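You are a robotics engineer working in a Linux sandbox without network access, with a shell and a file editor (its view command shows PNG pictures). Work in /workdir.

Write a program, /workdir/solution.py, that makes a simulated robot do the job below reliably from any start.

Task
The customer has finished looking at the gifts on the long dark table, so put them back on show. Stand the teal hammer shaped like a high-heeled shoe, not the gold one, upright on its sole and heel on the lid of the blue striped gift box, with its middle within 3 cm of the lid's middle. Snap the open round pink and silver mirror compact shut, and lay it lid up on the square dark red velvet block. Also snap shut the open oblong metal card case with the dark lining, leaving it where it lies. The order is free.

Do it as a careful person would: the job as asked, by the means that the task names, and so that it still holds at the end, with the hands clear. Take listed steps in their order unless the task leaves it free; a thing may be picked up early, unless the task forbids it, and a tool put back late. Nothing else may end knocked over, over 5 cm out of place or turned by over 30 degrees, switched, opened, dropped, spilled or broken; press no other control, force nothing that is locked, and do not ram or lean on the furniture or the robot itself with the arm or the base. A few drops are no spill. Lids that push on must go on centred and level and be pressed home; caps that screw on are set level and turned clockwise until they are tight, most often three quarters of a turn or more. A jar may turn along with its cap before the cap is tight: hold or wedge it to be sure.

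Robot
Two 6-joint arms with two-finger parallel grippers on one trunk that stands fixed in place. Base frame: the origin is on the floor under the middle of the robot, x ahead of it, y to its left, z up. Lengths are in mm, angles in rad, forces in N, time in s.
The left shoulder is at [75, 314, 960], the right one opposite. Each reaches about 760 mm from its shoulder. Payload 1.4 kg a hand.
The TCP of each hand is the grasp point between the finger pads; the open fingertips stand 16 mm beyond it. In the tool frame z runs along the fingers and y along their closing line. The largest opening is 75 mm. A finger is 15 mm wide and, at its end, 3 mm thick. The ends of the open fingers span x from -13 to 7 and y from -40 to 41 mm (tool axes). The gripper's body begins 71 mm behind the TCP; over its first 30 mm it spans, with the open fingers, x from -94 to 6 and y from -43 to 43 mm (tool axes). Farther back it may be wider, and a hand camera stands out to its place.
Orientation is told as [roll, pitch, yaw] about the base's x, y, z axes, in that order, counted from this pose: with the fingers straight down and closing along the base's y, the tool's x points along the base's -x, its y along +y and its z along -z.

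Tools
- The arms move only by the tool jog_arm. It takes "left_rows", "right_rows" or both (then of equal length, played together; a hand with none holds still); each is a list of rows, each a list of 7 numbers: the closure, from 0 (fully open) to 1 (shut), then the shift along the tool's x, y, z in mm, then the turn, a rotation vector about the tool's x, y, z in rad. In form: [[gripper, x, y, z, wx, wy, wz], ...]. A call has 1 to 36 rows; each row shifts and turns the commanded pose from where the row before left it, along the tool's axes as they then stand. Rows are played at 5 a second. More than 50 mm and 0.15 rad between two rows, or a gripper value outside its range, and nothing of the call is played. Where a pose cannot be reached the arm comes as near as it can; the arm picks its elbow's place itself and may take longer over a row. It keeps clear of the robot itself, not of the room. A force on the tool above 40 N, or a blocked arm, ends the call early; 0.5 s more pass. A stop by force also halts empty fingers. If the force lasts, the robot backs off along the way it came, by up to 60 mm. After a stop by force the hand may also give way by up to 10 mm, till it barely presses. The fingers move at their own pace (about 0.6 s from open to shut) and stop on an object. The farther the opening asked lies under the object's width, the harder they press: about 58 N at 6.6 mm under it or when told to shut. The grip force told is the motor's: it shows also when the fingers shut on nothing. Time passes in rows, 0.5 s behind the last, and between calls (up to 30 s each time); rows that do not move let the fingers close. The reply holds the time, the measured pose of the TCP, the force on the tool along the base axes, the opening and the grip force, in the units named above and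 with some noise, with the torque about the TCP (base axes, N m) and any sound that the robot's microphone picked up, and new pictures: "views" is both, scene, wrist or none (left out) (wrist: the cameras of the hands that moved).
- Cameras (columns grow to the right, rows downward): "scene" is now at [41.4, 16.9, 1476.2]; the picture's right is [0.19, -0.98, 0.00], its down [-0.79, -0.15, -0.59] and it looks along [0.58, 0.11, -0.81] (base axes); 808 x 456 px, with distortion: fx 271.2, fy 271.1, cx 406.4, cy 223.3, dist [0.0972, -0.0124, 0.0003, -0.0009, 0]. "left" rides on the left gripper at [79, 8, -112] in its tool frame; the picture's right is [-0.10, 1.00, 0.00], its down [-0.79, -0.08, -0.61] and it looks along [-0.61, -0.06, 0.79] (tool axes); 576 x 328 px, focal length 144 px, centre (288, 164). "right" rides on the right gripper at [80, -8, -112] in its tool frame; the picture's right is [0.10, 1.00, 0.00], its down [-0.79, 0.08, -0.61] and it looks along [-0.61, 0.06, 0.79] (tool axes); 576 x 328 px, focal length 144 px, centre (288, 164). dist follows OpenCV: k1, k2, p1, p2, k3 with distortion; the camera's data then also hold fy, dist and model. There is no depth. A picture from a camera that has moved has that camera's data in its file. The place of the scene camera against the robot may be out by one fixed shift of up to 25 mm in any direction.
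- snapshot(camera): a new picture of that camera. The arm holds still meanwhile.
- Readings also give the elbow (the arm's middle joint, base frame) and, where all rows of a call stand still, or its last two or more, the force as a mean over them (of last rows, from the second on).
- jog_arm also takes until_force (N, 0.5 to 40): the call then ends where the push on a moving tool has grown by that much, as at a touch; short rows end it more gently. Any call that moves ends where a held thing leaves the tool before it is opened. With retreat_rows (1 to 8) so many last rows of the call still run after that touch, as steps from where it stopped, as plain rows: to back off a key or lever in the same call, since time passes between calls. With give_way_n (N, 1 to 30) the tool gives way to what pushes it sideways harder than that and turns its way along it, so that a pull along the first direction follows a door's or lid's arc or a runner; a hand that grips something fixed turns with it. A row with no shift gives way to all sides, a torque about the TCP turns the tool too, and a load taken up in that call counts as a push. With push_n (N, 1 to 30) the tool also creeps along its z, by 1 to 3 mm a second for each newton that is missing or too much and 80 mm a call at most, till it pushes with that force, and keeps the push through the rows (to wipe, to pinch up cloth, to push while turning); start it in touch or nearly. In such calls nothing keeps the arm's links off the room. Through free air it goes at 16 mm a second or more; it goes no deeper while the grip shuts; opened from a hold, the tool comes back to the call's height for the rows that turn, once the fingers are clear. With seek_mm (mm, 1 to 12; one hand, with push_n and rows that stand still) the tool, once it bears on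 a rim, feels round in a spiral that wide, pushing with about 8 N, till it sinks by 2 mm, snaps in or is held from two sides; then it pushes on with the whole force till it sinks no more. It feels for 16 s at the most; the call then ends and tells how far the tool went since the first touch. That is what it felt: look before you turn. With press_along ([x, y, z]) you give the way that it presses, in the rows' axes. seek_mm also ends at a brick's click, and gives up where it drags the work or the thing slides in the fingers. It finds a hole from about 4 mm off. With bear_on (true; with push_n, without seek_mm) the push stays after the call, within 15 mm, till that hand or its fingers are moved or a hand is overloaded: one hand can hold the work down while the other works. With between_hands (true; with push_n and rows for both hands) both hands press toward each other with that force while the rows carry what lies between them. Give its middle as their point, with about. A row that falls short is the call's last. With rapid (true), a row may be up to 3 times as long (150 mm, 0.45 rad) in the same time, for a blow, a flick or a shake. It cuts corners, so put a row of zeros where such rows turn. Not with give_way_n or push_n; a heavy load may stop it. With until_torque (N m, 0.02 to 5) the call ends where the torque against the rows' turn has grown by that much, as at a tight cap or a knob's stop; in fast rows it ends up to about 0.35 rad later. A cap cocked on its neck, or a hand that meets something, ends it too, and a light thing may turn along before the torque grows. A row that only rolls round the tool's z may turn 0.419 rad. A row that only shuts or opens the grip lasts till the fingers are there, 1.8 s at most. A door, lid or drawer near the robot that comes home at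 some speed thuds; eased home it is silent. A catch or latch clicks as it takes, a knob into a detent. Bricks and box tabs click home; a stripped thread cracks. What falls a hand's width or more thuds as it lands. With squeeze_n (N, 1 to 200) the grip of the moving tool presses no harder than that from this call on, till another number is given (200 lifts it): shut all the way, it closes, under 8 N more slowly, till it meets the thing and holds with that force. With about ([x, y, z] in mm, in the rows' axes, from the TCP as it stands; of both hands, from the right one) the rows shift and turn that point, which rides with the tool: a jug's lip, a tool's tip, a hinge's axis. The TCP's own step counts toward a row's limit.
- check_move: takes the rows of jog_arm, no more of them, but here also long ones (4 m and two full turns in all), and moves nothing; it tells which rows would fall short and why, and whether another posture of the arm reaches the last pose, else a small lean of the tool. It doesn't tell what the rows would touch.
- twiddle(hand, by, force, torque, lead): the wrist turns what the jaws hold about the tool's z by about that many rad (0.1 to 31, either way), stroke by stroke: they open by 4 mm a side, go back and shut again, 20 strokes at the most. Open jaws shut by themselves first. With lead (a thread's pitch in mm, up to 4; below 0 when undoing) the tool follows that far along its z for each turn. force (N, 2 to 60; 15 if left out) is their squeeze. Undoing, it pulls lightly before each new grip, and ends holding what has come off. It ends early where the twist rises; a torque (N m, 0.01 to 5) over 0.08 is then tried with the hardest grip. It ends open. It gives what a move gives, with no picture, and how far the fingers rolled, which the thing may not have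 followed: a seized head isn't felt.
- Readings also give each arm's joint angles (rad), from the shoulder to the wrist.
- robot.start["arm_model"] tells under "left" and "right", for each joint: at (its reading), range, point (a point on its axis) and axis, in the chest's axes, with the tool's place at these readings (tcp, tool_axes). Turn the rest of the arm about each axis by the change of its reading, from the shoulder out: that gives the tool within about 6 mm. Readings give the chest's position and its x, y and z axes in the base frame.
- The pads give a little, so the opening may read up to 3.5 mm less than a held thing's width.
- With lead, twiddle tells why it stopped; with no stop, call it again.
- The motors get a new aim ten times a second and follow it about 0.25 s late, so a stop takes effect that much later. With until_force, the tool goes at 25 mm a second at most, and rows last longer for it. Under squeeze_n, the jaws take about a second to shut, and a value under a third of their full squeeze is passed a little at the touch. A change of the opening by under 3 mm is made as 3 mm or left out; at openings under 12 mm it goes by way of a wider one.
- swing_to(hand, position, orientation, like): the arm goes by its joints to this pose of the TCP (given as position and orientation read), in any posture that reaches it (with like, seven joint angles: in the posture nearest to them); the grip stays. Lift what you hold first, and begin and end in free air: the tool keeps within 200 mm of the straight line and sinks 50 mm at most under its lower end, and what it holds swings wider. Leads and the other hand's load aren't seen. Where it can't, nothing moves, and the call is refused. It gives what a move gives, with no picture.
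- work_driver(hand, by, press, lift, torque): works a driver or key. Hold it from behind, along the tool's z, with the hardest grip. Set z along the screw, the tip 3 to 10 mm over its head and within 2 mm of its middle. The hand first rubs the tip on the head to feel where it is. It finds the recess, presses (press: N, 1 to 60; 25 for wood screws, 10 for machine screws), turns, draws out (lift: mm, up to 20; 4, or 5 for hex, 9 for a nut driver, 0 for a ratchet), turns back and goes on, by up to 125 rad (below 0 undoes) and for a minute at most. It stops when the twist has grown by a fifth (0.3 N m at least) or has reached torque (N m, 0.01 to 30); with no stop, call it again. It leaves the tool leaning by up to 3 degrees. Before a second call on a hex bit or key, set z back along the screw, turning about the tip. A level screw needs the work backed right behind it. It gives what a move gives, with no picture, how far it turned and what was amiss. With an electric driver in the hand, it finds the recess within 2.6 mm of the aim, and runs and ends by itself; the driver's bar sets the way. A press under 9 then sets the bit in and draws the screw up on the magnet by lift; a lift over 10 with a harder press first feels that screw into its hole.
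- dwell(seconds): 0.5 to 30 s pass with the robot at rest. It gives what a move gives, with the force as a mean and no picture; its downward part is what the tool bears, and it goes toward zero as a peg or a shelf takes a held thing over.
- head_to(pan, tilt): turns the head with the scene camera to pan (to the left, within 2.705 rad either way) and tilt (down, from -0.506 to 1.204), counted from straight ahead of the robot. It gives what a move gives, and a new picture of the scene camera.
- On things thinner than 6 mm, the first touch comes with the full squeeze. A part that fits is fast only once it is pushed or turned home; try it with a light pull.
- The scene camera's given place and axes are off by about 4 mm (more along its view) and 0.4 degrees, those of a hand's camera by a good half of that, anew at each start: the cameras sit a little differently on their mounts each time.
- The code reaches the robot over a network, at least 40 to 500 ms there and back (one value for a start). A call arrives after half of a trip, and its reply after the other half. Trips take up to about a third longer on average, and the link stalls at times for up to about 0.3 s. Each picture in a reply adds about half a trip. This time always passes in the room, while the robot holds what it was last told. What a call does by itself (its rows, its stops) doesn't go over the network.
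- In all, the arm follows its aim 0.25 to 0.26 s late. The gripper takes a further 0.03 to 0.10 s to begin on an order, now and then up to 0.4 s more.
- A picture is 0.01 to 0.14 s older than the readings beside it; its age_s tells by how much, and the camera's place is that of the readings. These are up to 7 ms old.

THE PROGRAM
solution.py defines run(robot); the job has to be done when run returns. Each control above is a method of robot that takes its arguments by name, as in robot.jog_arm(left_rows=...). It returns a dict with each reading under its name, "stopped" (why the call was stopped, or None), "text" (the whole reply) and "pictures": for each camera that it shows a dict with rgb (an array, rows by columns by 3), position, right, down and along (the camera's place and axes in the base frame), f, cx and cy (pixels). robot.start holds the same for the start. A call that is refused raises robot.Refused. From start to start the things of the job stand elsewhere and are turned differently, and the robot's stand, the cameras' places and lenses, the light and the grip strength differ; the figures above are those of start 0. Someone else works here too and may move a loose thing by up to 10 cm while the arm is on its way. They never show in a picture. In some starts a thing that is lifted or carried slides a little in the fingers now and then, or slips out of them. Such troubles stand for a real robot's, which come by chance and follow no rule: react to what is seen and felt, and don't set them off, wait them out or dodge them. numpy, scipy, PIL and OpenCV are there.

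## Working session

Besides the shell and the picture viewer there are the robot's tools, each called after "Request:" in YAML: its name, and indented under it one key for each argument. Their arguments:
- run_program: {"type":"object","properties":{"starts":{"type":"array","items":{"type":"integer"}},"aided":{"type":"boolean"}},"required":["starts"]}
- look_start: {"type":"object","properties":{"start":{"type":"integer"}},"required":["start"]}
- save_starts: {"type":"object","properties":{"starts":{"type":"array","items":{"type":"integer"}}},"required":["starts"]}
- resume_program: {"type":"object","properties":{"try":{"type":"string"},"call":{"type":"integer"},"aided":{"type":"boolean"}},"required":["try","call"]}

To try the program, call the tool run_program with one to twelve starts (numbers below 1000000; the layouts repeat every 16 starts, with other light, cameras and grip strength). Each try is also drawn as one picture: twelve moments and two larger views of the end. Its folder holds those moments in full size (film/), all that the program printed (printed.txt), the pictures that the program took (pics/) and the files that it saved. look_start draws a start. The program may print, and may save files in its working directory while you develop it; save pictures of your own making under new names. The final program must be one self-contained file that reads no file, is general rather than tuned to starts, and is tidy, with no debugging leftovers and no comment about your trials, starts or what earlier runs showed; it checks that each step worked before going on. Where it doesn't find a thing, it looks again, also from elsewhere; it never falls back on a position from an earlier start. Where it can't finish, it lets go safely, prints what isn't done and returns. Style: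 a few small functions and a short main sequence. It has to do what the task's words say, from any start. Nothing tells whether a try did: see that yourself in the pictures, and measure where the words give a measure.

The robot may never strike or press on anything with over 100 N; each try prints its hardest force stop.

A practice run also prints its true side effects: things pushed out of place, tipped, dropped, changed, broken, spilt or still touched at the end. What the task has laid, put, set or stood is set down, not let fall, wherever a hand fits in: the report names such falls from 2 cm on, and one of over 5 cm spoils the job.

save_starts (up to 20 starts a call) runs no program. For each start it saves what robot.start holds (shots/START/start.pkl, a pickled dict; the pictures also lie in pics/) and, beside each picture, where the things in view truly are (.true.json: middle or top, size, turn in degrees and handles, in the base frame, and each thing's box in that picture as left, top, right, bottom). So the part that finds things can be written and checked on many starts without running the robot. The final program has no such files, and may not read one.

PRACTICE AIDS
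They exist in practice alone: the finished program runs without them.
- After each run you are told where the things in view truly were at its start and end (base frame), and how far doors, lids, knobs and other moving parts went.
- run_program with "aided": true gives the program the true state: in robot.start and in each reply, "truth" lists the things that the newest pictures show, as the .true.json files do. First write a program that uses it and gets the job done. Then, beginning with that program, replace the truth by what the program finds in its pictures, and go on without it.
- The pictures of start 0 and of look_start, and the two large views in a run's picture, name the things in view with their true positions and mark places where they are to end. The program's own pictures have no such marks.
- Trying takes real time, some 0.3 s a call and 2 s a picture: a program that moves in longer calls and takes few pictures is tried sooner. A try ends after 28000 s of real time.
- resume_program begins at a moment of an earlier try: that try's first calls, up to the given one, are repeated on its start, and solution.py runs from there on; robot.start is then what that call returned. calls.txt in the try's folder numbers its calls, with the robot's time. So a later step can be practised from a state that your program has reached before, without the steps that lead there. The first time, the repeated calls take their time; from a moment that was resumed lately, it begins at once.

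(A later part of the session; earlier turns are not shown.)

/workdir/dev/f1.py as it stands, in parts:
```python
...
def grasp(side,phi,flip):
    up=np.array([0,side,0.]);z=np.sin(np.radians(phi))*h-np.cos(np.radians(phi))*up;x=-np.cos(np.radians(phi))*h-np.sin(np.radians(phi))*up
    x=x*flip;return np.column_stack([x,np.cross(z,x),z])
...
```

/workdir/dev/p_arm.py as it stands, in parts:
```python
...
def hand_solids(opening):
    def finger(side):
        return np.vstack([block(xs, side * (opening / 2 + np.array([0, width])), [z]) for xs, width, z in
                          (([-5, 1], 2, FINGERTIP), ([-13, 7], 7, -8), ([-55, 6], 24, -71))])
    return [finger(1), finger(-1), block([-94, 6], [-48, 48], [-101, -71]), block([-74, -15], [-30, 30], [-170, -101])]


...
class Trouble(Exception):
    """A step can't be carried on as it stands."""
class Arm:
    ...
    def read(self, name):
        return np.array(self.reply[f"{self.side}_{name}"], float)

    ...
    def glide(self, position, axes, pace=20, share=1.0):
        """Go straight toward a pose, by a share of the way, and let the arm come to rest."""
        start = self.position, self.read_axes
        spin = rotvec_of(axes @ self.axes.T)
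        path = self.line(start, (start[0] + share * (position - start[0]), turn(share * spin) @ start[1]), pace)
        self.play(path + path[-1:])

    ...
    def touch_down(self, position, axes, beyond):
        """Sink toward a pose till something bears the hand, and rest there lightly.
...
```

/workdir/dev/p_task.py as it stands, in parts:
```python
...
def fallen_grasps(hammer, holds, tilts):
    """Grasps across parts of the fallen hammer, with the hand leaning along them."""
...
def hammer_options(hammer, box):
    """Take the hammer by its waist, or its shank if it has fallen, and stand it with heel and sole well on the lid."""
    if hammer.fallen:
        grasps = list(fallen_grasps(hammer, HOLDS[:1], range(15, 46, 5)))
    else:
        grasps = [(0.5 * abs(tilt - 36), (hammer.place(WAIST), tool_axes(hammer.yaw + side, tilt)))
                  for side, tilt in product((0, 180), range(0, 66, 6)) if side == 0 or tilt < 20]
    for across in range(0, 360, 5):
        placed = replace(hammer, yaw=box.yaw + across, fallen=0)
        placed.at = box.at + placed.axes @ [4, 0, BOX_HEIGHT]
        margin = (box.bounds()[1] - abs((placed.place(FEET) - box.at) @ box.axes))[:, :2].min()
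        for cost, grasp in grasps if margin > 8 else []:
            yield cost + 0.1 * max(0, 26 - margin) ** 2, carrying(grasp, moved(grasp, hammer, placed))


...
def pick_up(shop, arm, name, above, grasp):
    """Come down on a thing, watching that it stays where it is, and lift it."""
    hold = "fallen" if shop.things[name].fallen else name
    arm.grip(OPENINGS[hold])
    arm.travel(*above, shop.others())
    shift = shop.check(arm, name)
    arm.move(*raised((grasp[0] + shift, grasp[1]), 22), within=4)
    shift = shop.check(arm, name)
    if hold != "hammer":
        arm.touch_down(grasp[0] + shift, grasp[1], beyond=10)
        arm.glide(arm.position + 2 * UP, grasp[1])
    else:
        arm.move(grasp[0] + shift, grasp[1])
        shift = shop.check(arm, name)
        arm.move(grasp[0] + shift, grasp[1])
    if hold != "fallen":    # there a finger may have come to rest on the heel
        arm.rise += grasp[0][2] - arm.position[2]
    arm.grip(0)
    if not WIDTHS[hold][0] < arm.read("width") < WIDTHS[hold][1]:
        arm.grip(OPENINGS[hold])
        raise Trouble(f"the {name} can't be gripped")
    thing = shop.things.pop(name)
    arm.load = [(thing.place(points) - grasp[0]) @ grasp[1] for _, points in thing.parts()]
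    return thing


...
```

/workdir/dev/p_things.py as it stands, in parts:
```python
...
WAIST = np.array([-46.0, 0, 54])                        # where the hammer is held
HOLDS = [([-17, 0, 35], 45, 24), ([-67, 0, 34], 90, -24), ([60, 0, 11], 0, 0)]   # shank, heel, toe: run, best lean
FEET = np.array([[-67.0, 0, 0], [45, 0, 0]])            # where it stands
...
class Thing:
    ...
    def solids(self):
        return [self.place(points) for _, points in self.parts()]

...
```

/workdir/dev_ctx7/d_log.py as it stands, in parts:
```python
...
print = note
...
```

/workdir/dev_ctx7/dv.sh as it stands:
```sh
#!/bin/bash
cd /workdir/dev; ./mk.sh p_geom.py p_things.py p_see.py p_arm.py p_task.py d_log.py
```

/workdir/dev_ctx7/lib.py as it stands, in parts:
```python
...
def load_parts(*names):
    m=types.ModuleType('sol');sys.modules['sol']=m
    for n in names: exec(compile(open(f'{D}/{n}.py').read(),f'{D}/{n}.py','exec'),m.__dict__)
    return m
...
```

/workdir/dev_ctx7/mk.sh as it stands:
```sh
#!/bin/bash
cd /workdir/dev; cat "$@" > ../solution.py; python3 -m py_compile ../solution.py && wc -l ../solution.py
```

```bash
cd /workdir/dev; cat > g1.py <<'E'
from lib import *
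from scipy.spatial import cKDTree
S=load_parts('p_geom','p_things','p_see','p_arm','p_task')
def dense(solids,n=7):
    out=[]
    sh=np.linspace(0,1,n)[:,None,None,None]
    for s in solids:
        p=(sh*s[:,None]+(1-sh)*s).reshape(-1,3); out.append(p)
    p=np.vstack(out); return p[np.unique(np.round(p/1.5),axis=0,return_index=True)[1]]
h=S.Thing('teal hammer',np.array([0,0,760.]),fallen=1)
HP=dense(h.solids()); T=cKDTree(HP)
for tilt in range(15,50,5):
  for cost,(p,R) in S.fallen_grasps(h,S.HOLDS[:1],[tilt]):
    row=[]
    for op in (26,34,44):
        sol=S.hand_solids(op); r=[]
        for s in sol[:2]:
            F=dense([s],40)
            d=[T.query(p-b*R[:,2]+F@R.T) for b in (0,15,30)]
            k=min(d,key=lambda x:x[0].min()); q=(HP[k[1][k[0].argmin()]]-h.origin)@h.axes
            r.append('%4.1f %s'%(k[0].min(),np.int32(q).tolist()))
        row.append(' '.join(r))
    print(tilt,'%.2f'%R[2,0],'|'.join(row))
E
python3 g1.py; awk '/tipped/{f=1} f' ../runs/036_start409/trace.txt | cut -c1-150 | head -60
```

```text
15 -0.30 10.3 [-26, 12, 39]  6.6 [5, 4, 34]|14.3 [-26, 12, 39]  6.5 [5, 5, 35]|12.4 [-59, 2, 20]  7.6 [7, 8, 34]
15 0.30  9.2 [-19, 13, 41]  7.3 [-60, 6, 36]|10.7 [4, 0, 34]  5.7 [-60, 6, 36]|12.0 [4, 0, 34]  4.4 [-61, 5, 29]
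20 -0.38 10.3 [-24, 13, 37]  7.9 [5, 4, 34]|13.6 [-59, 2, 29]  7.8 [5, 4, 34]|11.4 [-60, 3, 21]  9.2 [7, 8, 34]
20 0.38  9.2 [-17, 13, 39]  4.4 [-61, 9, 43]|11.3 [5, -4, 34]  2.9 [-60, 6, 36]|12.4 [5, -4, 34]  2.5 [-61, 5, 29]
25 -0.46 10.3 [-24, -4, 37]  9.0 [4, 0, 34]|11.9 [-59, 2, 29]  9.0 [4, 0, 34]| 9.9 [-59, 2, 29] 10.4 [5, 5, 35]
25 0.46  9.2 [-12, 0, 34]  0.8 [-61, 9, 43]|11.5 [5, -4, 34]  1.0 [-59, 5, 36]|12.5 [5, -4, 34]  0.8 [-68, 9, 36]
30 -0.53 10.3 [-24, 0, 37]  9.2 [-19, 0, 41]|10.1 [-59, 2, 29]  9.8 [4, 0, 34]| 7.9 [-59, 2, 29] 11.2 [4, 0, 34]
30 0.53  9.2 [-24, 12, 46]  0.4 [-62, 6, 43]|11.5 [5, -4, 34]  0.6 [-68, 8, 43]|12.2 [7, -9, 35]  0.4 [-69, 9, 36]
35 -0.60  9.1 [-60, 6, 36]  9.2 [-19, -4, 41]| 8.0 [-60, 6, 36] 10.4 [5, -4, 34]| 5.8 [-59, 2, 29] 11.6 [5, -4, 34]
40 -0.67  6.4 [-60, 6, 36]  9.2 [-14, 3, 36]| 5.2 [-60, 6, 36] 10.7 [5, -4, 34]| 3.4 [-61, 5, 29] 11.7 [7, -8, 34]
45 -0.73  4.0 [-60, 6, 36]  9.2 [-22, -8, 44]| 2.4 [-60, 6, 36] 10.7 [5, -4, 34]| 1.3 [-59, 2, 29] 11.5 [7, -9, 35]
148 tipped -1
154 spot box blue box (590 48 760) yaw -91 lid 0 fit 0.85 shown 0.97 rise 4.4
157 spot hammer teal hammer (528 295 760) yaw 79 lid 0 fit 0.73 shown 1.00 rise 0.9
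160 spot hammer teal hammer (528 293 760) yaw 79 lid 0 fit 0.74 shown 0.99 rise 0.0
163 spot hammer teal hammer (528 292 760) yaw 79 lid 0 fit 0.75 shown 0.99 rise 0.9
163 plan [521. 270. 774.] h34 t47 [583.  67. 873.] h-146 t-30
168 check hammer [-1.3  0.7 -2.5]
170 check hammer [-2.5  3.5 -3.8]
178 touch 0.6 [ 5.2 -0.6  1.1] w 44.1
180 picked 6.8
184 plan [519. 246. 792.] h34 t47
192 spot box blue box (592 53 760) yaw -90 lid 0 fit 0.26 shown 0.28 rise 0.9
200 touch -4.3 [ 2.8 -2.5 -3.4] w 6.7
210 spot hammer teal hammer (450 153 760) yaw 125 lid 0 fit 0.00 shown 0.00 rise 0.9
213 spot hammer teal hammer (449 155 760) yaw 125 lid 0 fit 0.00 shown 0.00 rise 0.9
216 spot hammer teal hammer (471 114 760) yaw 55 lid 0 fit 0.07 shown 0.08 rise 0.9
219 spot hammer teal hammer (664 75 833) yaw 125 lid 0 fit -0.09 shown 1.00 rise 0.9
219 TROUBLE the hammer can't be made out
219 Setback with the hammer: the hammer can't be made out.
223 survey blue box (590 48 760) yaw -91 lid 0 fit 0.85 shown 0.97
223 survey teal hammer (415 239 760) yaw 124 lid 0 fit 0.74 shown 1.00
223 survey gold hammer (552 414 760) yaw 0 lid 0 fit 0.43 shown 1.00
223 survey velvet block (572 -177 760) yaw 51 lid 0 fit 0.53 shown 0.65
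223 survey case (430 51 760) yaw 91 lid 0 fit 0.76 shown 1.00
223 survey compact (577 -190 790) yaw -95 lid 0 fit 0.85 shown 1.00
226 spot hammer teal hammer (417 225 760) yaw 124 lid 0 fit 0.64 shown 1.00 rise 0.9
226 TROUBLE it is out of reach
229 spot hammer teal hammer (417 226 760) yaw 124 lid 0 fit 0.66 shown 1.00 rise 2.8
229 plan [360. 262. 777.] h-57 t-6
229 plan [425. 209. 779.] h-12 t-27 [583.  35. 868.] h-26 t40
235 check hammer [-3.2  2.5 -3.5]
237 check hammer [-3.2  3.8 -5.7]
247 touch 4.3 [1.8 2.9 5.2] w 44.5
249 picked 22.4
264 touch 0.1 [ 1.2 -0.7  0.5] w 22.4
274 spot hammer teal hammer (446 287 760) yaw 68 lid 0 fit 0.67 shown 1.00 rise 2.8
274 plan [437. 271. 779.] h-68 t-27 [583.  35. 868.] h-26 t40
280 check hammer [-7.6  7.2 -0.4]
282 check hammer [-7.5  8.  -1.7]
290 touch 14.0 [-1.   2.5 14.7] w 43.5
292 picked 7.8
295 plan [439. 268. 812.] h-68 t-27
298   ! row 7 (row 7: joint 4 at its end (1 is at the shoulder); short by 7.0 mm and 0.0 rad)
299   ! row 1 (row 1: joint 4 at its end (1 is at the shoulder); short by 7.0 mm and 0.0 rad)
301   ! row 1 (row 1: joint 4 at its end (1 is at the shoulder); short by 5.0 mm and 0.017 rad)
306 spot box blue box (600 48 760) yaw -90 lid 0 fit 0.77 shown 0.74 rise 11.3
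313 touch 0.8 [ 2.3 -0.9  0.9] w 7.8
322 spot hammer teal hammer (597 48 833) yaw 64 lid 0 fit 0.57 shown 1.00 rise 6.7
```

```bash
cd /workdir/dev; cat f3.py; for s in 400 401 402 403 404 406 407; do echo == $s; awk '/tipped/{f=1} f' ../runs/036_start$s/trace.txt | grep -E 'plan.*h.*h|touch|TROUBLE' | cut -c1-120 ; done
```

```text
# f3.py : plans for a fallen hammer over many poses
from lib import *
from multiprocessing import Pool
S=load_parts('p_geom','p_things','p_see','p_arm','p_task')
L=load('030_start459');A={s:S.Arm(Fake(L[0][2]),s) for s in('left','right')}
lay=[((540,202),(522,503),(505,572),(601,-16)),((612,80),(572,263),(577,450),(593,-186)),((640,-66),(686,121),(605,304),(714,-361)),((660,80),(688,261),(625,450),(639,-123)),((640,162),(586,410),(605,532),(670,-131)),((627,80),(457,230),(592,450),(648,-266)),((540,220),(435,381),(505,590),(409,28)),((678,80),(541,379),(643,450),(687,-290)),((723,80),(573,205),(688,450),(698,-154))]
def one(seed):
    rng=np.random.default_rng(seed);b,h,g,v=lay[seed%len(lay)];P=lambda p:np.array([*p,760.])
    box=S.Thing('blue box',P(b),-90);others=[box,S.Thing('case',P(b)-[160,0,0],-90),S.Thing('gold hammer',P(g)),S.Thing('velvet block',P(v))]
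    tab=S.Table.__new__(S.Table);tab.axes=np.eye(3);tab.near,tab.far=g[0]-170,g[0]+190;tab.middle=P((g[0]+10,0))
    while 1:
        s=rng.random();t=S.Thing('teal hammer',P(np.array(h)*s+np.array(b)*(1-s)+rng.normal(0,50,2)),rng.choice([rng.normal(-20,30),rng.uniform(-180,180)]),fallen=rng.choice([1,-1]))
        pts=np.vstack(t.solids())
        if min(o.distance(pts).min() for o in others)>1 and tab.inside(t.at)>40: break
    log=[]
    for k in range(4):
        arm=min(A.values(),key=lambda a:max(np.linalg.norm(x.at-a.pivots[0]) for x in(t,box)));arm.load=[]
        desc='(%d %d y%d s%d %s)'%(*t.at[:2],wrap(t.yaw),t.fallen,arm.side[0])
        try: S.choose(arm,S.hammer_options(t,box),others,46,most=90);return k,log+[desc]
        except S.Trouble: pass
        taker=arm;arm=min(A.values(),key=lambda a:np.linalg.norm(t.at-a.pivots[0]));arm.load=[]
        try: above,grasp=S.choose(arm,[(c,[S.raised(x,50),x]) for c,x in S.fallen_grasps(t,S.HOLDS,range(-45,46,5))],others,46)
        except S.Trouble: return -1,log+[desc]
        gap=arm.clearance(grasp[0][None],grasp[1][None],others,46)[0]
        opts=S.turning_options(types.SimpleNamespace(table=tab,others=lambda *a:others,things={'box':box}),taker,t,grasp)
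        arm.load=[(t.place(p)-grasp[0])@grasp[1] for _,p in t.parts()]
        p,R=S.choose(arm,opts,others,room=55)[0];spin=R@grasp[1].T
        t=S.replace(t,at=p+spin@(t.at-grasp[0]),yaw=t.yaw+np.degrees(S.rotvec_of(spin)[2]));pts=np.vstack(t.solids())
        log.append(desc+' gap %d -> clear %d in %d'%(gap,min(o.distance(pts).min() for o in others),tab.inside(t.at)))
    return 9,log
if __name__=='__main__':
    with Pool(2) as p: R=p.map(one,range(int(sys.argv[1])),4)
    print(np.unique([r[0] for r in R],return_counts=True))
    for i,(k,l) in enumerate(R):
        if k in(-1,9,3) or any(int(x.split('clear ')[1].split()[0])<20 or int(x.split('gap ')[1].split()[0])<8 for x in l if 'clear' in x): print(i,lay[i%len(lay)][0],k,*l[:3])
== 400
172 plan [432. 421. 774.] h-5 t47 [533. 216. 873.] h-136 t-30
188 touch 3.8 [3.4 1.  5.7] w 43.5
201 TROUBLE the box isn't where it was
218 touch 20.1 [-9.5 -2.7 17.7] w 5.8
234 plan [426. 419. 774.] h-6 t47 [531. 214. 873.] h-135 t-30
250 touch 4.4 [2.3 0.8 5.9] w 44.1
272 touch 11.8 [ 1.6  1.1 14.5] w 6.4
== 401
161 TROUBLE it is out of reach
164 plan [463. 407. 779.] h171 t-27 [539. 170. 868.] h-31 t40
179 touch 1.5 [1.1 0.5 2. ] w 43.4
196 touch 5.3 [1.9 0.8 5.8] w 5.9
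204 plan [418. 378. 779.] h-96 t-27 [539. 170. 868.] h-31 t40
220 touch 19.6 [ 3.4  5.2 20.1] w 43.8
239 touch -1.7 [ 1.7 -0.4 -0.9] w 7.8
== 402
152 plan [519. 323. 814.] h-33 t48 [591. 120. 887.] h-55 t48
188 TROUBLE it is out of reach
191 plan [446. 293. 779.] h-140 t-27 [609.  74. 868.] h-31 t40
206 touch 2.4 [ 0.8 -0.3  2.7] w 44.1
222 touch 3.8 [ 1.  -0.3  3.9] w 5.9
229 plan [444. 287. 779.] h-116 t-27 [609.  74. 868.] h-31 t40
245 touch 17.0 [ 4.4  3.1 16.9] w 44.1
264 touch -1.2 [ 2.7 -1.  -1.4] w 7.8
== 403
177 plan [535. 138. 774.] h28 t47 [637. -84. 873.] h146 t-30
193 touch 2.0 [0.7 0.2 2.7] w 43.9
218 touch -4.3 [ 3.1  1.4 -3.9] w 6.3
== 404
164 TROUBLE it is out of reach
167 plan [560. 274. 779.] h-139 t-27 [656.  60. 868.] h-26 t40
183 touch 2.0 [0.5 0.6 2.7] w 43.7
201 touch 4.4 [ 1.4 -1.3  5.7] w 5.9
208 plan [482. 264. 779.] h-116 t-27 [656.  60. 868.] h-26 t40
227 touch 19.3 [ 2.6  3.  20.7] w 43.7
248 touch 2.4 [ 3.5 -2.2  3.3] w 7.8
== 406
160 TROUBLE it is out of reach
163 plan [512. 265. 779.] h-147 t-27 [625.  64. 868.] h-26 t40
177 touch 1.9 [1.5 0.  2.7] w 43.5
195 touch 3.7 [0.5 0.3 4.4] w 5.8
203 plan [474. 291. 779.] h-105 t-27 [625.  64. 868.] h-26 t40
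219 touch 20.4 [ 1.5  3.4 21.9] w 43.8
240 touch 4.5 [ 3.3 -1.9  5.6] w 8.1
== 407
188 plan [490. 448. 814.] h-30 t36 [565. 236. 887.] h-55 t36
220 plan [500. 368. 814.] h34 t36 [566. 236. 887.] h-55 t36
250 plan [476. 387. 814.] h37 t36 [567. 237. 887.] h-55 t36
287 TROUBLE it is out of reach
290 plan [481. 399. 779.] h-157 t-27 [598. 188. 868.] h25 t40
304 touch 1.4 [3.  0.8 2. ] w 43.9
323 touch 8.5 [ 2.7 -3.   9.3] w 6.0
332 plan [506. 401. 779.] h114 t-27 [585. 188. 868.] h-25 t40
348 touch 7.5 [ 3.7 -0.4  8. ] w 44.2
360 TROUBLE the hand can't get there
375 touch 0.0 [0.6 0.  0.6] w 7.8
384 plan [504. 399. 779.] h118 t-27 [598. 188. 868.] h25 t40
399 touch 8.5 [ 4.9 -1.   9.2] w 43.7
405 TROUBLE it slipped out of the fingers
412 plan [479. 379. 779.] h102 t-22 [596. 188. 868.] h20 t42
432 touch 4.3 [ 2.3 -0.9  5. ] w 43.7
452 TROUBLE the arm can't get there
468 touch -0.2 [ 0.3 -0.2  1.2] w 7.5
480 plan [473. 379. 779.] h106 t-27 [597. 188. 868.] h20 t40
494 touch 9.9 [ 3.3 -2.3 10.7] w 43.7
518 touch 1.2 [ 2.8 -0.7  1.5] w 7.8
```

```bash
cd /workdir/dev; python3 - <<'E'
import re
s=open('p_things.py').read()
s=s.replace("([-17, 0, 35], 45, 24)","([-15, 0, 33], 45, 20)")
open('p_things.py','w').write(s)
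s=open('p_task.py').read()
s=s.replace("HOLDS[:1], range(15, 46, 5)","HOLDS[:1], range(15, 36, 5)")
s=s.replace("""        arm.touch_down(grasp[0] + shift, grasp[1], beyond=10)
        arm.glide(""","""        if (arm.touch_down(grasp[0] + shift, grasp[1], beyond=10) or 0) > 20:
            raise Trouble(f"the fingers can't get round the {name}")
        arm.glide(""")
open('p_task.py','w').write(s)
E
sed -i 's/most=90/most=115/; s/,46/,44/g' f3.py; python3 g1.py | head -8; time python3 f3.py 108 | cut -c1-250; grep -h "touch" ../runs/03[16]*/trace.txt | awk '$NF>60' | awk '{print $3}' | sort -n | tail -5
```

```text
15 -0.30 10.3 [-24, 13, 37]  3.9 [5, 4, 34]|14.3 [-24, 13, 37]  3.7 [5, 4, 34]|13.6 [-58, 2, 16]  5.1 [9, 11, 34]
15 0.30  7.9 [4, 0, 34]  8.6 [-60, 6, 36]| 7.9 [4, 0, 34]  7.5 [-60, 6, 36]| 9.6 [4, 0, 34]  6.0 [-61, 5, 29]
20 -0.38 10.3 [-22, -8, 34]  5.1 [5, 4, 34]|14.3 [-22, -8, 34]  5.0 [5, 4, 34]|12.6 [-59, 2, 20]  6.8 [6, 7, 34]
20 0.38  8.6 [4, 0, 34]  6.0 [-60, 6, 36]| 8.5 [5, -4, 34]  4.4 [-60, 6, 36]| 9.9 [5, -4, 34]  3.3 [-61, 5, 29]
25 -0.46 10.3 [-19, 13, 32]  6.2 [4, 0, 34]|13.9 [-59, 2, 29]  6.2 [5, 3, 34]|11.4 [-59, 2, 20]  8.1 [5, 5, 35]
25 0.46  8.7 [5, -4, 34]  2.4 [-61, 9, 43]| 8.7 [5, -4, 34]  1.6 [-61, 7, 36]| 9.9 [7, -8, 34]  1.4 [-59, 2, 29]
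30 -0.53 10.3 [-24, 4, 37]  7.0 [4, 0, 34]|11.9 [-59, 2, 29]  7.0 [4, 0, 34]|10.0 [-60, 3, 21]  8.9 [5, 0, 34]
30 0.53  8.8 [5, -4, 34]  0.6 [-61, 8, 43]| 8.8 [5, -4, 34]  0.4 [-59, 4, 36]| 9.8 [7, -9, 35]  0.4 [-58, 6, 43]
(array([-1,  0,  1,  2,  3,  9]), array([ 3, 36, 62,  3,  1,  3]))
1 (612, 80) 1 (607 249 y91 s-1 l) gap 0 -> clear 68 in 80 (487 289 y-20 s-1 l)
11 (640, -66) -1 (723 49 y-44 s1 l)
20 (640, -66) -1 (713 56 y-10 s1 l)
28 (612, 80) 1 (584 224 y-161 s1 l) gap 7 -> clear 70 in 57 (464 264 y-140 s1 l)
29 (640, -66) 3 (573 120 y123 s1 r) gap 60 -> clear 75 in 138 (573 160 y150 s1 l) gap 60 -> clear 73 in 58 (493 120 y-140 s1 r) gap 37 -> clear 71 in 138
38 (640, -66) -1 (738 85 y-81 s1 l)
56 (640, -66) 9 (689 159 y6 s1 l) gap 21 -> clear 98 in 134 (569 119 y0 s1 r) gap 60 -> clear 94 in 134 (569 119 y-20 s1 r) gap 60 -> clear 94 in 134
65 (640, -66) 9 (596 66 y-18 s1 r) gap 48 -> clear 74 in 121 (556 146 y20 s1 r) gap 60 -> clear 65 in 121 (556 146 y-40 s1 r) gap 60 -> clear 65 in 121
71 (723, 80) 9 (569 261 y161 s-1 l) gap 60 -> clear 100 in 91 (609 261 y-150 s-1 l) gap 60 -> clear 100 in 91 (609 261 y-150 s-1 l) gap 60 -> clear 100 in 91
85 (640, 162) 1 (597 422 y-82 s1 l) gap 0 -> clear 55 in 122 (557 382 y30 s1 l)
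3.4
4.4
4.7
4.9
5.0
real	1m9.931s
user	2m15.591s
sys	0m2.105s
```

```bash
cd /workdir/dev; ./mk.sh p_geom.py p_things.py p_see.py p_arm.py p_task.py d_log.py d_topple.py
```

```text
1261 ../solution.py
```

Request:
run_program:
  starts: [405,408,409,410,411,412,413,414,415,403]
  aided: true

```text
start 405: the program ran to its end; ended at 1734 s after 461 calls; force stops 0; side effects: hammer shelf tipped; picture: runs/037_start405/film.png
truly, at the start (base frame, mm): shoe hammer middle [586.0, 410.0, 798.0], turned 0.0 degrees; stock box lid middle [640.0, 162.0, 823.0], turned -90.0 degrees; pink mirror compact lid middle [490.0, -167.0, 793.0], turned to 100.1 degrees (shut 0.0, open 115.0); mirror compact middle [485.0, -201.0, 763.0], turned -9.0 degrees; velvet plinth middle [670.0, -131.0, 775.0], turned 95.0 degrees; teal card case lid middle [480.0, 205.0, 803.0], turned to 100.0 degrees (shut 0.0, open 115.0); shoe hammer middle [605.0, 532.0, 798.0], turned 0.0 degrees; card case middle [480.0, 162.0, 765.0], turned -90.0 degrees; order pad middle [520.0, 726.0, 766.0], turned -86.0 degrees; velvet corner middle [636.0, -103.0, 791.0], turned to 14.0 degrees (shut 0.0, open 26.0)
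truly, at the end (base frame, mm): shoe hammer middle [762.0, 11.0, 782.0], turned -75.0 degrees; stock box lid middle [639.0, 162.0, 823.0], turned -90.0 degrees; pink mirror compact lid middle [676.0, -134.0, 800.0], turned to -0.0 degrees (shut 0.0, open 115.0); mirror compact middle [677.0, -134.0, 793.0], turned -26.0 degrees; velvet plinth middle [670.0, -131.0, 775.0], turned 95.0 degrees; teal card case lid middle [480.0, 162.0, 773.0], turned to -0.0 degrees (shut 0.0, open 115.0)
truly, parts that move: pink mirror compact lid turns from 0 (shut) to 115 (open) degrees: 100.1 at the start, -0 to 100.1 on the way, -0 at the end; teal card case lid turns from 0 (shut) to 115 (open) degrees: 100 at the start, -0 to 100 on the way, -0 at the end; velvet corner turns from 0 (shut) to 26 (open) degrees: 14 at the start, 13.9 to 14 on the way, 13.9 at the end; brass tack slides from 0 (shut) to 9 (open) mm: 0 at the start, 0 to 0 on the way, 0 at the end

start 408: the program ran to its end; ended at 591 s after 257 calls; force stops 0; side effects: none; picture: runs/037_start408/film.png
truly, at the start (base frame, mm): shoe hammer middle [435.0, 381.0, 798.0], turned 0.0 degrees; stock box lid middle [540.0, 220.0, 823.0], turned -90.0 degrees; pink mirror compact lid middle [443.0, -171.0, 793.0], turned to 100.1 degrees (shut 0.0, open 115.0); mirror compact middle [436.0, -137.0, 763.0], turned -168.0 degrees; velvet plinth middle [409.0, 28.0, 775.0], turned -63.0 degrees; teal card case lid middle [380.0, 263.0, 803.0], turned to 100.0 degrees (shut 0.0, open 115.0); velvet corner middle [450.0, 14.0, 791.0], turned to 14.0 degrees (shut 0.0, open 26.0); shoe hammer middle [505.0, 590.0, 798.0], turned 0.0 degrees; card case middle [380.0, 220.0, 765.0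], turned -90.0 degrees; order pad middle [420.0, 776.0, 766.0], turned -86.0 degrees
truly, at the end (base frame, mm): shoe hammer middle [556.0, 215.0, 871.0], turned -121.0 degrees; stock box lid middle [540.0, 220.0, 823.0], turned -90.0 degrees; pink mirror compact lid middle [401.0, 34.0, 800.0], turned to -0.0 degrees (shut 0.0, open 115.0); mirror compact middle [401.0, 34.0, 793.0], turned 171.0 degrees; velvet plinth middle [408.0, 29.0, 775.0], turned -64.0 degrees; teal card case lid middle [380.0, 219.0, 773.0], turned to -0.0 degrees (shut 0.0, open 115.0); shoe hammer middle [505.0, 590.0, 798.0], turned 0.0 degrees; order pad middle [420.0, 776.0, 766.0], turned -86.0 degrees; stock box lid middle [500.0, -476.0, 815.0], turned -89.0 degrees; stock box middle [500.0, -476.0, 790.0], turned -89.0 degrees
truly, parts that move: pink mirror compact lid turns from 0 (shut) to 115 (open) degrees: 100.1 at the start, -0 to 100.1 on the way, -0 at the end; teal card case lid turns from 0 (shut) to 115 (open) degrees: 100 at the start, -0 to 100 on the way, -0 at the end; velvet corner turns from 0 (shut) to 26 (open) degrees: 14 at the start, 14 to 14 on the way, 14 at the end; brass tack slides from 0 (shut) to 9 (open) mm: 0 at the start, 0 to 0 on the way, 0 at the end

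start 409: the program ran to its end; ended at 651 s after 264 calls; force stops 0; side effects: none; picture: runs/037_start409/film.png
truly, at the start (base frame, mm): shoe hammer middle [497.0, 245.0, 798.0], turned 0.0 degrees; stock box lid middle [590.0, 47.0, 823.0], turned -90.0 degrees; pink mirror compact lid middle [433.0, -102.0, 793.0], turned to 100.1 degrees (shut 0.0, open 115.0); mirror compact middle [419.0, -134.0, 763.0], turned -24.0 degrees; velvet plinth middle [569.0, -179.0, 775.0], turned 51.0 degrees; teal card case lid middle [430.0, 90.0, 803.0], turned to 100.0 degrees (shut 0.0, open 115.0); shoe hammer middle [555.0, 417.0, 798.0], turned 0.0 degrees; card case middle [430.0, 47.0, 765.0], turned -90.0 degrees; velvet corner middle [565.0, -136.0, 791.0], turned to 14.0 degrees (shut 0.0, open 26.0); stock box middle [590.0, 47.0, 794.0], turned -90.0 degrees; order pad middle [470.0, 776.0, 766.0], turned -86.0 degrees; stock box lid middle [550.0, -476.0, 815.0], turned -89.0 degrees
truly, at the end (base frame, mm): shoe hammer middle [585.0, 46.0, 871.0], turned 67.0 degrees; stock box lid middle [590.0, 47.0, 823.0], turned -90.0 degrees; pink mirror compact lid middle [574.0, -187.0, 800.0], turned to -0.0 degrees (shut 0.0, open 115.0); mirror compact middle [574.0, -187.0, 793.0], turned -2.0 degrees; velvet plinth middle [568.0, -177.0, 775.0], turned 50.0 degrees; teal card case lid middle [430.0, 46.0, 773.0], turned to -0.0 degrees (shut 0.0, open 115.0); order pad middle [470.0, 776.0, 766.0], turned -86.0 degrees
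truly, parts that move: pink mirror compact lid turns from 0 (shut) to 115 (open) degrees: 100.1 at the start, -0 to 100.1 on the way, -0 at the end; teal card case lid turns from 0 (shut) to 115 (open) degrees: 100 at the start, -0 to 100 on the way, -0 at the end; velvet corner turns from 0 (shut) to 26 (open) degrees: 14 at the start, 13.9 to 14 on the way, 13.9 at the end; brass tack slides from 0 (shut) to 9 (open) mm: 0 at the start, 0 to 0 on the way, 0 at the end

start 410: the program ran to its end; ended at 829 s after 351 calls; force stops 0; side effects: none; picture: runs/037_start410/film.png
truly, at the start (base frame, mm): shoe hammer middle [568.0, 239.0, 798.0], turned 0.0 degrees; stock box lid middle [590.0, 17.0, 823.0], turned -90.0 degrees; pink mirror compact lid middle [462.0, -101.0, 793.0], turned to 100.1 degrees (shut 0.0, open 115.0); mirror compact middle [495.0, -114.0, 763.0], turned 68.0 degrees; velvet plinth middle [590.0, -288.0, 775.0], turned 70.0 degrees; teal card case lid middle [430.0, 60.0, 803.0], turned to 100.0 degrees (shut 0.0, open 115.0); shoe hammer middle [555.0, 387.0, 798.0], turned 0.0 degrees; card case middle [430.0, 17.0, 765.0], turned -90.0 degrees; velvet corner middle [572.0, -249.0, 791.0], turned to 14.0 degrees (shut 0.0, open 26.0); stock box middle [590.0, 17.0, 794.0], turned -90.0 degrees
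truly, at the end (base frame, mm): shoe hammer middle [595.0, 15.0, 871.0], turned 59.0 degrees; stock box lid middle [590.0, 13.0, 823.0], turned -90.0 degrees; pink mirror compact lid middle [593.0, -295.0, 800.0], turned to -0.0 degrees (shut 0.0, open 115.0); mirror compact middle [592.0, -294.0, 793.0], turned 29.0 degrees; velvet plinth middle [590.0, -288.0, 775.0], turned 70.0 degrees; teal card case lid middle [430.0, 17.0, 773.0], turned to -0.0 degrees (shut 0.0, open 115.0)
truly, parts that move: pink mirror compact lid turns from 0 (shut) to 115 (open) degrees: 100.1 at the start, -0 to 100.1 on the way, -0 at the end; teal card case lid turns from 0 (shut) to 115 (open) degrees: 100 at the start, -0 to 100 on the way, -0 at the end; velvet corner turns from 0 (shut) to 26 (open) degrees: 14 at the start, 14 to 14 on the way, 14 at the end; brass tack slides from 0 (shut) to 9 (open) mm: 0 at the start, 0 to 0 on the way, 0 at the end

start 411: the program ran to its end; ended at 771 s after 306 calls; force stops 0; side effects: none; picture: runs/037_start411/film.png
truly, at the start (base frame, mm): shoe hammer middle [541.0, 379.0, 798.0], turned 0.0 degrees; stock box lid middle [678.0, 80.0, 823.0], turned -90.0 degrees; pink mirror compact lid middle [618.0, -178.0, 793.0], turned to 100.1 degrees (shut 0.0, open 115.0); mirror compact middle [603.0, -146.0, 763.0], turned -155.0 degrees; velvet plinth middle [687.0, -290.0, 775.0], turned 52.0 degrees; teal card case lid middle [518.0, 123.0, 803.0], turned to 100.0 degrees (shut 0.0, open 115.0); shoe hammer middle [643.0, 450.0, 798.0], turned 0.0 degrees; card case middle [518.0, 80.0, 765.0], turned -90.0 degrees; order pad middle [470.0, 726.0, 766.0], turned -86.0 degrees; velvet corner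 middle [682.0, -247.0, 791.0], turned to 14.0 degrees (shut 0.0, open 26.0)
truly, at the end (base frame, mm): shoe hammer middle [694.0, 60.0, 871.0], turned 57.0 degrees; stock box lid middle [678.0, 80.0, 823.0], turned -90.0 degrees; pink mirror compact lid middle [698.0, -302.0, 800.0], turned to -0.0 degrees (shut 0.0, open 115.0); mirror compact middle [698.0, -303.0, 793.0], turned 107.0 degrees; velvet plinth middle [687.0, -290.0, 775.0], turned 52.0 degrees; teal card case lid middle [518.0, 80.0, 773.0], turned to -0.0 degrees (shut 0.0, open 115.0); order pad middle [470.0, 726.0, 766.0], turned -86.0 degrees
truly, parts that move: pink mirror compact lid turns from 0 (shut) to 115 (open) degrees: 100.1 at the start, -0 to 100.1 on the way, -0 at the end; teal card case lid turns from 0 (shut) to 115 (open) degrees: 100 at the start, -0 to 100 on the way, -0 at the end; velvet corner turns from 0 (shut) to 26 (open) degrees: 14 at the start, 14 to 14 on the way, 14 at the end; brass tack slides from 0 (shut) to 9 (open) mm: 0 at the start, 0 to 0 on the way, 0 at the end

start 412: the program ran to its end; ended at 857 s after 313 calls; force stops 0; side effects: none; picture: runs/037_start412/film.png
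truly, at the start (base frame, mm): shoe hammer middle [522.0, 268.0, 798.0], turned 0.0 degrees; stock box lid middle [590.0, 89.0, 823.0], turned -90.0 degrees; pink mirror compact lid middle [380.0, -253.0, 793.0], turned to 100.1 degrees (shut 0.0, open 115.0); mirror compact middle [415.0, -247.0, 763.0], turned 99.0 degrees; velvet plinth middle [461.0, -116.0, 775.0], turned 11.0 degrees; teal card case lid middle [430.0, 132.0, 803.0], turned to 100.0 degrees (shut 0.0, open 115.0); velvet corner middle [486.0, -80.0, 791.0], turned to 14.0 degrees (shut 0.0, open 26.0); shoe hammer middle [555.0, 459.0, 798.0], turned 0.0 degrees; stock box lid middle [550.0, -476.0, 815.0], turned -89.0 degrees; card case middle [430.0, 89.0, 765.0], turned -90.0 degrees; stock box middle [550.0, -476.0, 790.0], turned -89.0 degrees; order pad middle [470.0, 776.0, 766.0], turned -86.0 degrees; stock box middle [590.0, 89.0, 794.0], turned -90.0 degrees
truly, at the end (base frame, mm): shoe hammer middle [627.0, 81.0, 871.0], turned 79.0 degrees; stock box lid middle [591.0, 89.0, 823.0], turned -90.0 degrees; pink mirror compact lid middle [456.0, -122.0, 800.0], turned to -0.0 degrees (shut 0.0, open 115.0); mirror compact middle [456.0, -123.0, 793.0], turned 115.0 degrees; velvet plinth middle [461.0, -115.0, 775.0], turned 11.0 degrees; teal card case lid middle [430.0, 88.0, 773.0], turned to -0.0 degrees (shut 0.0, open 115.0); order pad middle [470.0, 776.0, 766.0], turned -86.0 degrees; shoe hammer middle [555.0, 459.0, 798.0], turned 0.0 degrees
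truly, parts that move: pink mirror compact lid turns from 0 (shut) to 115 (open) degrees: 100.1 at the start, -0 to 100.1 on the way, -0 at the end; teal card case lid turns from 0 (shut) to 115 (open) degrees: 100 at the start, -0 to 100 on the way, -0 at the end; velvet corner turns from 0 (shut) to 26 (open) degrees: 14 at the start, 13.9 to 14 on the way, 13.9 at the end; brass tack slides from 0 (shut) to 9 (open) mm: 0 at the start, 0 to 0 on the way, 0 at the end

start 413: the program ran to its end; ended at 674 s after 265 calls; force stops 0; side effects: none; picture: runs/037_start413/film.png
truly, at the start (base frame, mm): shoe hammer middle [573.0, 205.0, 798.0], turned 0.0 degrees; stock box lid middle [723.0, 80.0, 823.0], turned -90.0 degrees; pink mirror compact lid middle [629.0, -27.0, 793.0], turned to 100.1 degrees (shut 0.0, open 115.0); mirror compact middle [594.0, -30.0, 763.0], turned -85.0 degrees; velvet plinth middle [698.0, -154.0, 775.0], turned 101.0 degrees; teal card case lid middle [563.0, 123.0, 803.0], turned to 100.0 degrees (shut 0.0, open 115.0); card case middle [563.0, 80.0, 765.0], turned -90.0 degrees; velvet corner middle [662.0, -130.0, 791.0], turned to 14.0 degrees (shut 0.0, open 26.0); order pad middle [520.0, 726.0, 766.0], turned -86.0 degrees; shoe hammer middle [688.0, 450.0, 798.0], turned 0.0 degrees
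truly, at the end (base frame, mm): shoe hammer middle [723.0, 75.0, 871.0], turned -66.0 degrees; stock box lid middle [723.0, 80.0, 823.0], turned -90.0 degrees; pink mirror compact lid middle [695.0, -161.0, 800.0], turned to -0.0 degrees (shut 0.0, open 115.0); velvet plinth middle [698.0, -154.0, 775.0], turned 101.0 degrees; teal card case lid middle [564.0, 78.0, 773.0], turned to -0.0 degrees (shut 0.0, open 115.0)
truly, parts that move: pink mirror compact lid turns from 0 (shut) to 115 (open) degrees: 100.1 at the start, -0 to 100.2 on the way, -0 at the end; teal card case lid turns from 0 (shut) to 115 (open) degrees: 100 at the start, -0 to 100 on the way, -0 at the end; velvet corner turns from 0 (shut) to 26 (open) degrees: 14 at the start, 13.9 to 14 on the way, 13.9 at the end; brass tack slides from 0 (shut) to 9 (open) mm: 0 at the start, 0 to 0 on the way, 0 at the end

start 414: the program ran to its end; ended at 972 s after 342 calls; force stops 0; side effects: none; picture: runs/037_start414/film.png
truly, at the start (base frame, mm): shoe hammer middle [618.0, 253.0, 798.0], turned 0.0 degrees; stock box lid middle [590.0, 91.0, 823.0], turned -90.0 degrees; pink mirror compact lid middle [465.0, -46.0, 793.0], turned to 100.1 degrees (shut 0.0, open 115.0); mirror compact middle [463.0, -11.0, 763.0], turned -177.0 degrees; velvet plinth middle [586.0, -113.0, 775.0], turned -167.0 degrees; teal card case lid middle [430.0, 134.0, 803.0], turned to 100.0 degrees (shut 0.0, open 115.0); shoe hammer middle [555.0, 461.0, 798.0], turned 0.0 degrees; card case middle [430.0, 91.0, 765.0], turned -90.0 degrees; velvet corner middle [563.0, -150.0, 791.0], turned to 14.0 degrees (shut 0.0, open 26.0); order pad middle [470.0, 776.0, 766.0], turned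 -86.0 degrees; stock box middle [590.0, 91.0, 794.0], turned -90.0 degrees
truly, at the end (base frame, mm): shoe hammer middle [580.0, 67.0, 871.0], turned 89.0 degrees; stock box lid middle [592.0, 88.0, 823.0], turned -89.0 degrees; pink mirror compact lid middle [593.0, -106.0, 800.0], turned to -0.0 degrees (shut 0.0, open 115.0); mirror compact middle [593.0, -106.0, 793.0], turned 153.0 degrees; velvet plinth middle [586.0, -113.0, 775.0], turned -167.0 degrees; teal card case lid middle [431.0, 90.0, 773.0], turned to -0.0 degrees (shut 0.0, open 115.0); order pad middle [470.0, 776.0, 766.0], turned -86.0 degrees; shoe hammer middle [555.0, 461.0, 798.0], turned 0.0 degrees
truly, parts that move: pink mirror compact lid turns from 0 (shut) to 115 (open) degrees: 100.1 at the start, -0 to 100.1 on the way, -0 at the end; teal card case lid turns from 0 (shut) to 115 (open) degrees: 100 at the start, -0 to 100 on the way, -0 at the end; velvet corner turns from 0 (shut) to 26 (open) degrees: 14 at the start, 14 to 14 on the way, 14 at the end; brass tack slides from 0 (shut) to 9 (open) mm: 0 at the start, 0 to 0 on the way, 0 at the end

start 415: the program ran to its end; ended at 593 s after 256 calls; force stops 0; side effects: none; picture: runs/037_start415/film.png
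truly, at the start (base frame, mm): shoe hammer middle [454.0, 485.0, 798.0], turned 0.0 degrees; stock box lid middle [540.0, 201.0, 823.0], turned -90.0 degrees; pink mirror compact lid middle [441.0, 35.0, 793.0], turned to 100.1 degrees (shut 0.0, open 115.0); mirror compact middle [465.0, 10.0, 763.0], turned 44.0 degrees; velvet plinth middle [627.0, 36.0, 775.0], turned 40.0 degrees; teal card case lid middle [380.0, 244.0, 803.0], turned to 100.0 degrees (shut 0.0, open 115.0); card case middle [380.0, 201.0, 765.0], turned -90.0 degrees; stock box middle [540.0, 201.0, 794.0], turned -90.0 degrees; velvet corner middle [631.0, 79.0, 791.0], turned to 14.0 degrees (shut 0.0, open 26.0); shoe hammer middle [505.0, 571.0, 798.0], turned 0.0 degrees
truly, at the end (base frame, mm): shoe hammer middle [533.0, 195.0, 871.0], turned -63.0 degrees; stock box lid middle [540.0, 201.0, 823.0], turned -90.0 degrees; pink mirror compact lid middle [627.0, 30.0, 800.0], turned to -0.0 degrees (shut 0.0, open 115.0); mirror compact middle [627.0, 30.0, 793.0], turned 70.0 degrees; velvet plinth middle [627.0, 36.0, 775.0], turned 40.0 degrees; teal card case lid middle [380.0, 201.0, 773.0], turned to -0.0 degrees (shut 0.0, open 115.0); shoe hammer middle [505.0, 571.0, 798.0], turned 0.0 degrees; order pad middle [420.0, 776.0, 766.0], turned -86.0 degrees; stock box lid middle [500.0, -476.0, 815.0], turned -89.0 degrees; stock box middle [500.0, -476.0, 790.0], turned -89.0 degrees
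truly, parts that move: pink mirror compact lid turns from 0 (shut) to 115 (open) degrees: 100.1 at the start, -0 to 100.1 on the way, -0 at the end; teal card case lid turns from 0 (shut) to 115 (open) degrees: 100 at the start, -0 to 100 on the way, -0 at the end; velvet corner turns from 0 (shut) to 26 (open) degrees: 14 at the start, 13.9 to 14 on the way, 13.9 at the end; brass tack slides from 0 (shut) to 9 (open) mm: 0 at the start, 0 to 0 on the way, 0 at the end

start 403: the program ran to its end; ended at 822 s after 359 calls; force stops 0; side effects: none; picture: runs/037_start403/film.png
truly, at the start (base frame, mm): shoe hammer middle [686.0, 121.0, 798.0], turned 0.0 degrees; stock box lid middle [640.0, -66.0, 823.0], turned -90.0 degrees; pink mirror compact lid middle [546.0, -389.0, 793.0], turned to 100.1 degrees (shut 0.0, open 115.0); mirror compact middle [513.0, -378.0, 763.0], turned -107.0 degrees; velvet plinth middle [714.0, -361.0, 775.0], turned 146.0 degrees; teal card case lid middle [480.0, -23.0, 803.0], turned to 100.0 degrees (shut 0.0, open 115.0); shoe hammer middle [605.0, 304.0, 798.0], turned 0.0 degrees; card case middle [480.0, -66.0, 765.0], turned -90.0 degrees; velvet corner middle [671.0, -369.0, 791.0], turned to 14.0 degrees (shut 0.0, open 26.0); stock box middle [640.0, -66.0, 794.0], turned -90.0 degrees; stock box lid middle [600.0, -526.0, 815.0], turned -89.0 degrees
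truly, at the end (base frame, mm): shoe hammer middle [647.0, -66.0, 871.0], turned 63.0 degrees; stock box lid middle [640.0, -66.0, 823.0], turned -90.0 degrees; pink mirror compact lid middle [718.0, -359.0, 800.0], turned to -0.0 degrees (shut 0.0, open 115.0); mirror compact middle [718.0, -359.0, 793.0], turned -102.0 degrees; velvet plinth middle [714.0, -361.0, 775.0], turned 146.0 degrees; teal card case lid middle [482.0, -68.0, 773.0], turned to -0.0 degrees (shut 0.0, open 115.0)
truly, parts that move: pink mirror compact lid turns from 0 (shut) to 115 (open) degrees: 100.1 at the start, -0 to 100.1 on the way, -0 at the end; teal card case lid turns from 0 (shut) to 115 (open) degrees: 100 at the start, -0 to 100 on the way, -0 at the end; velvet corner turns from 0 (shut) to 26 (open) degrees: 14 at the start, 13.9 to 14 on the way, 13.9 at the end; brass tack slides from 0 (shut) to 9 (open) mm: 0 at the start, 0 to 0 on the way, 0 at the end
```

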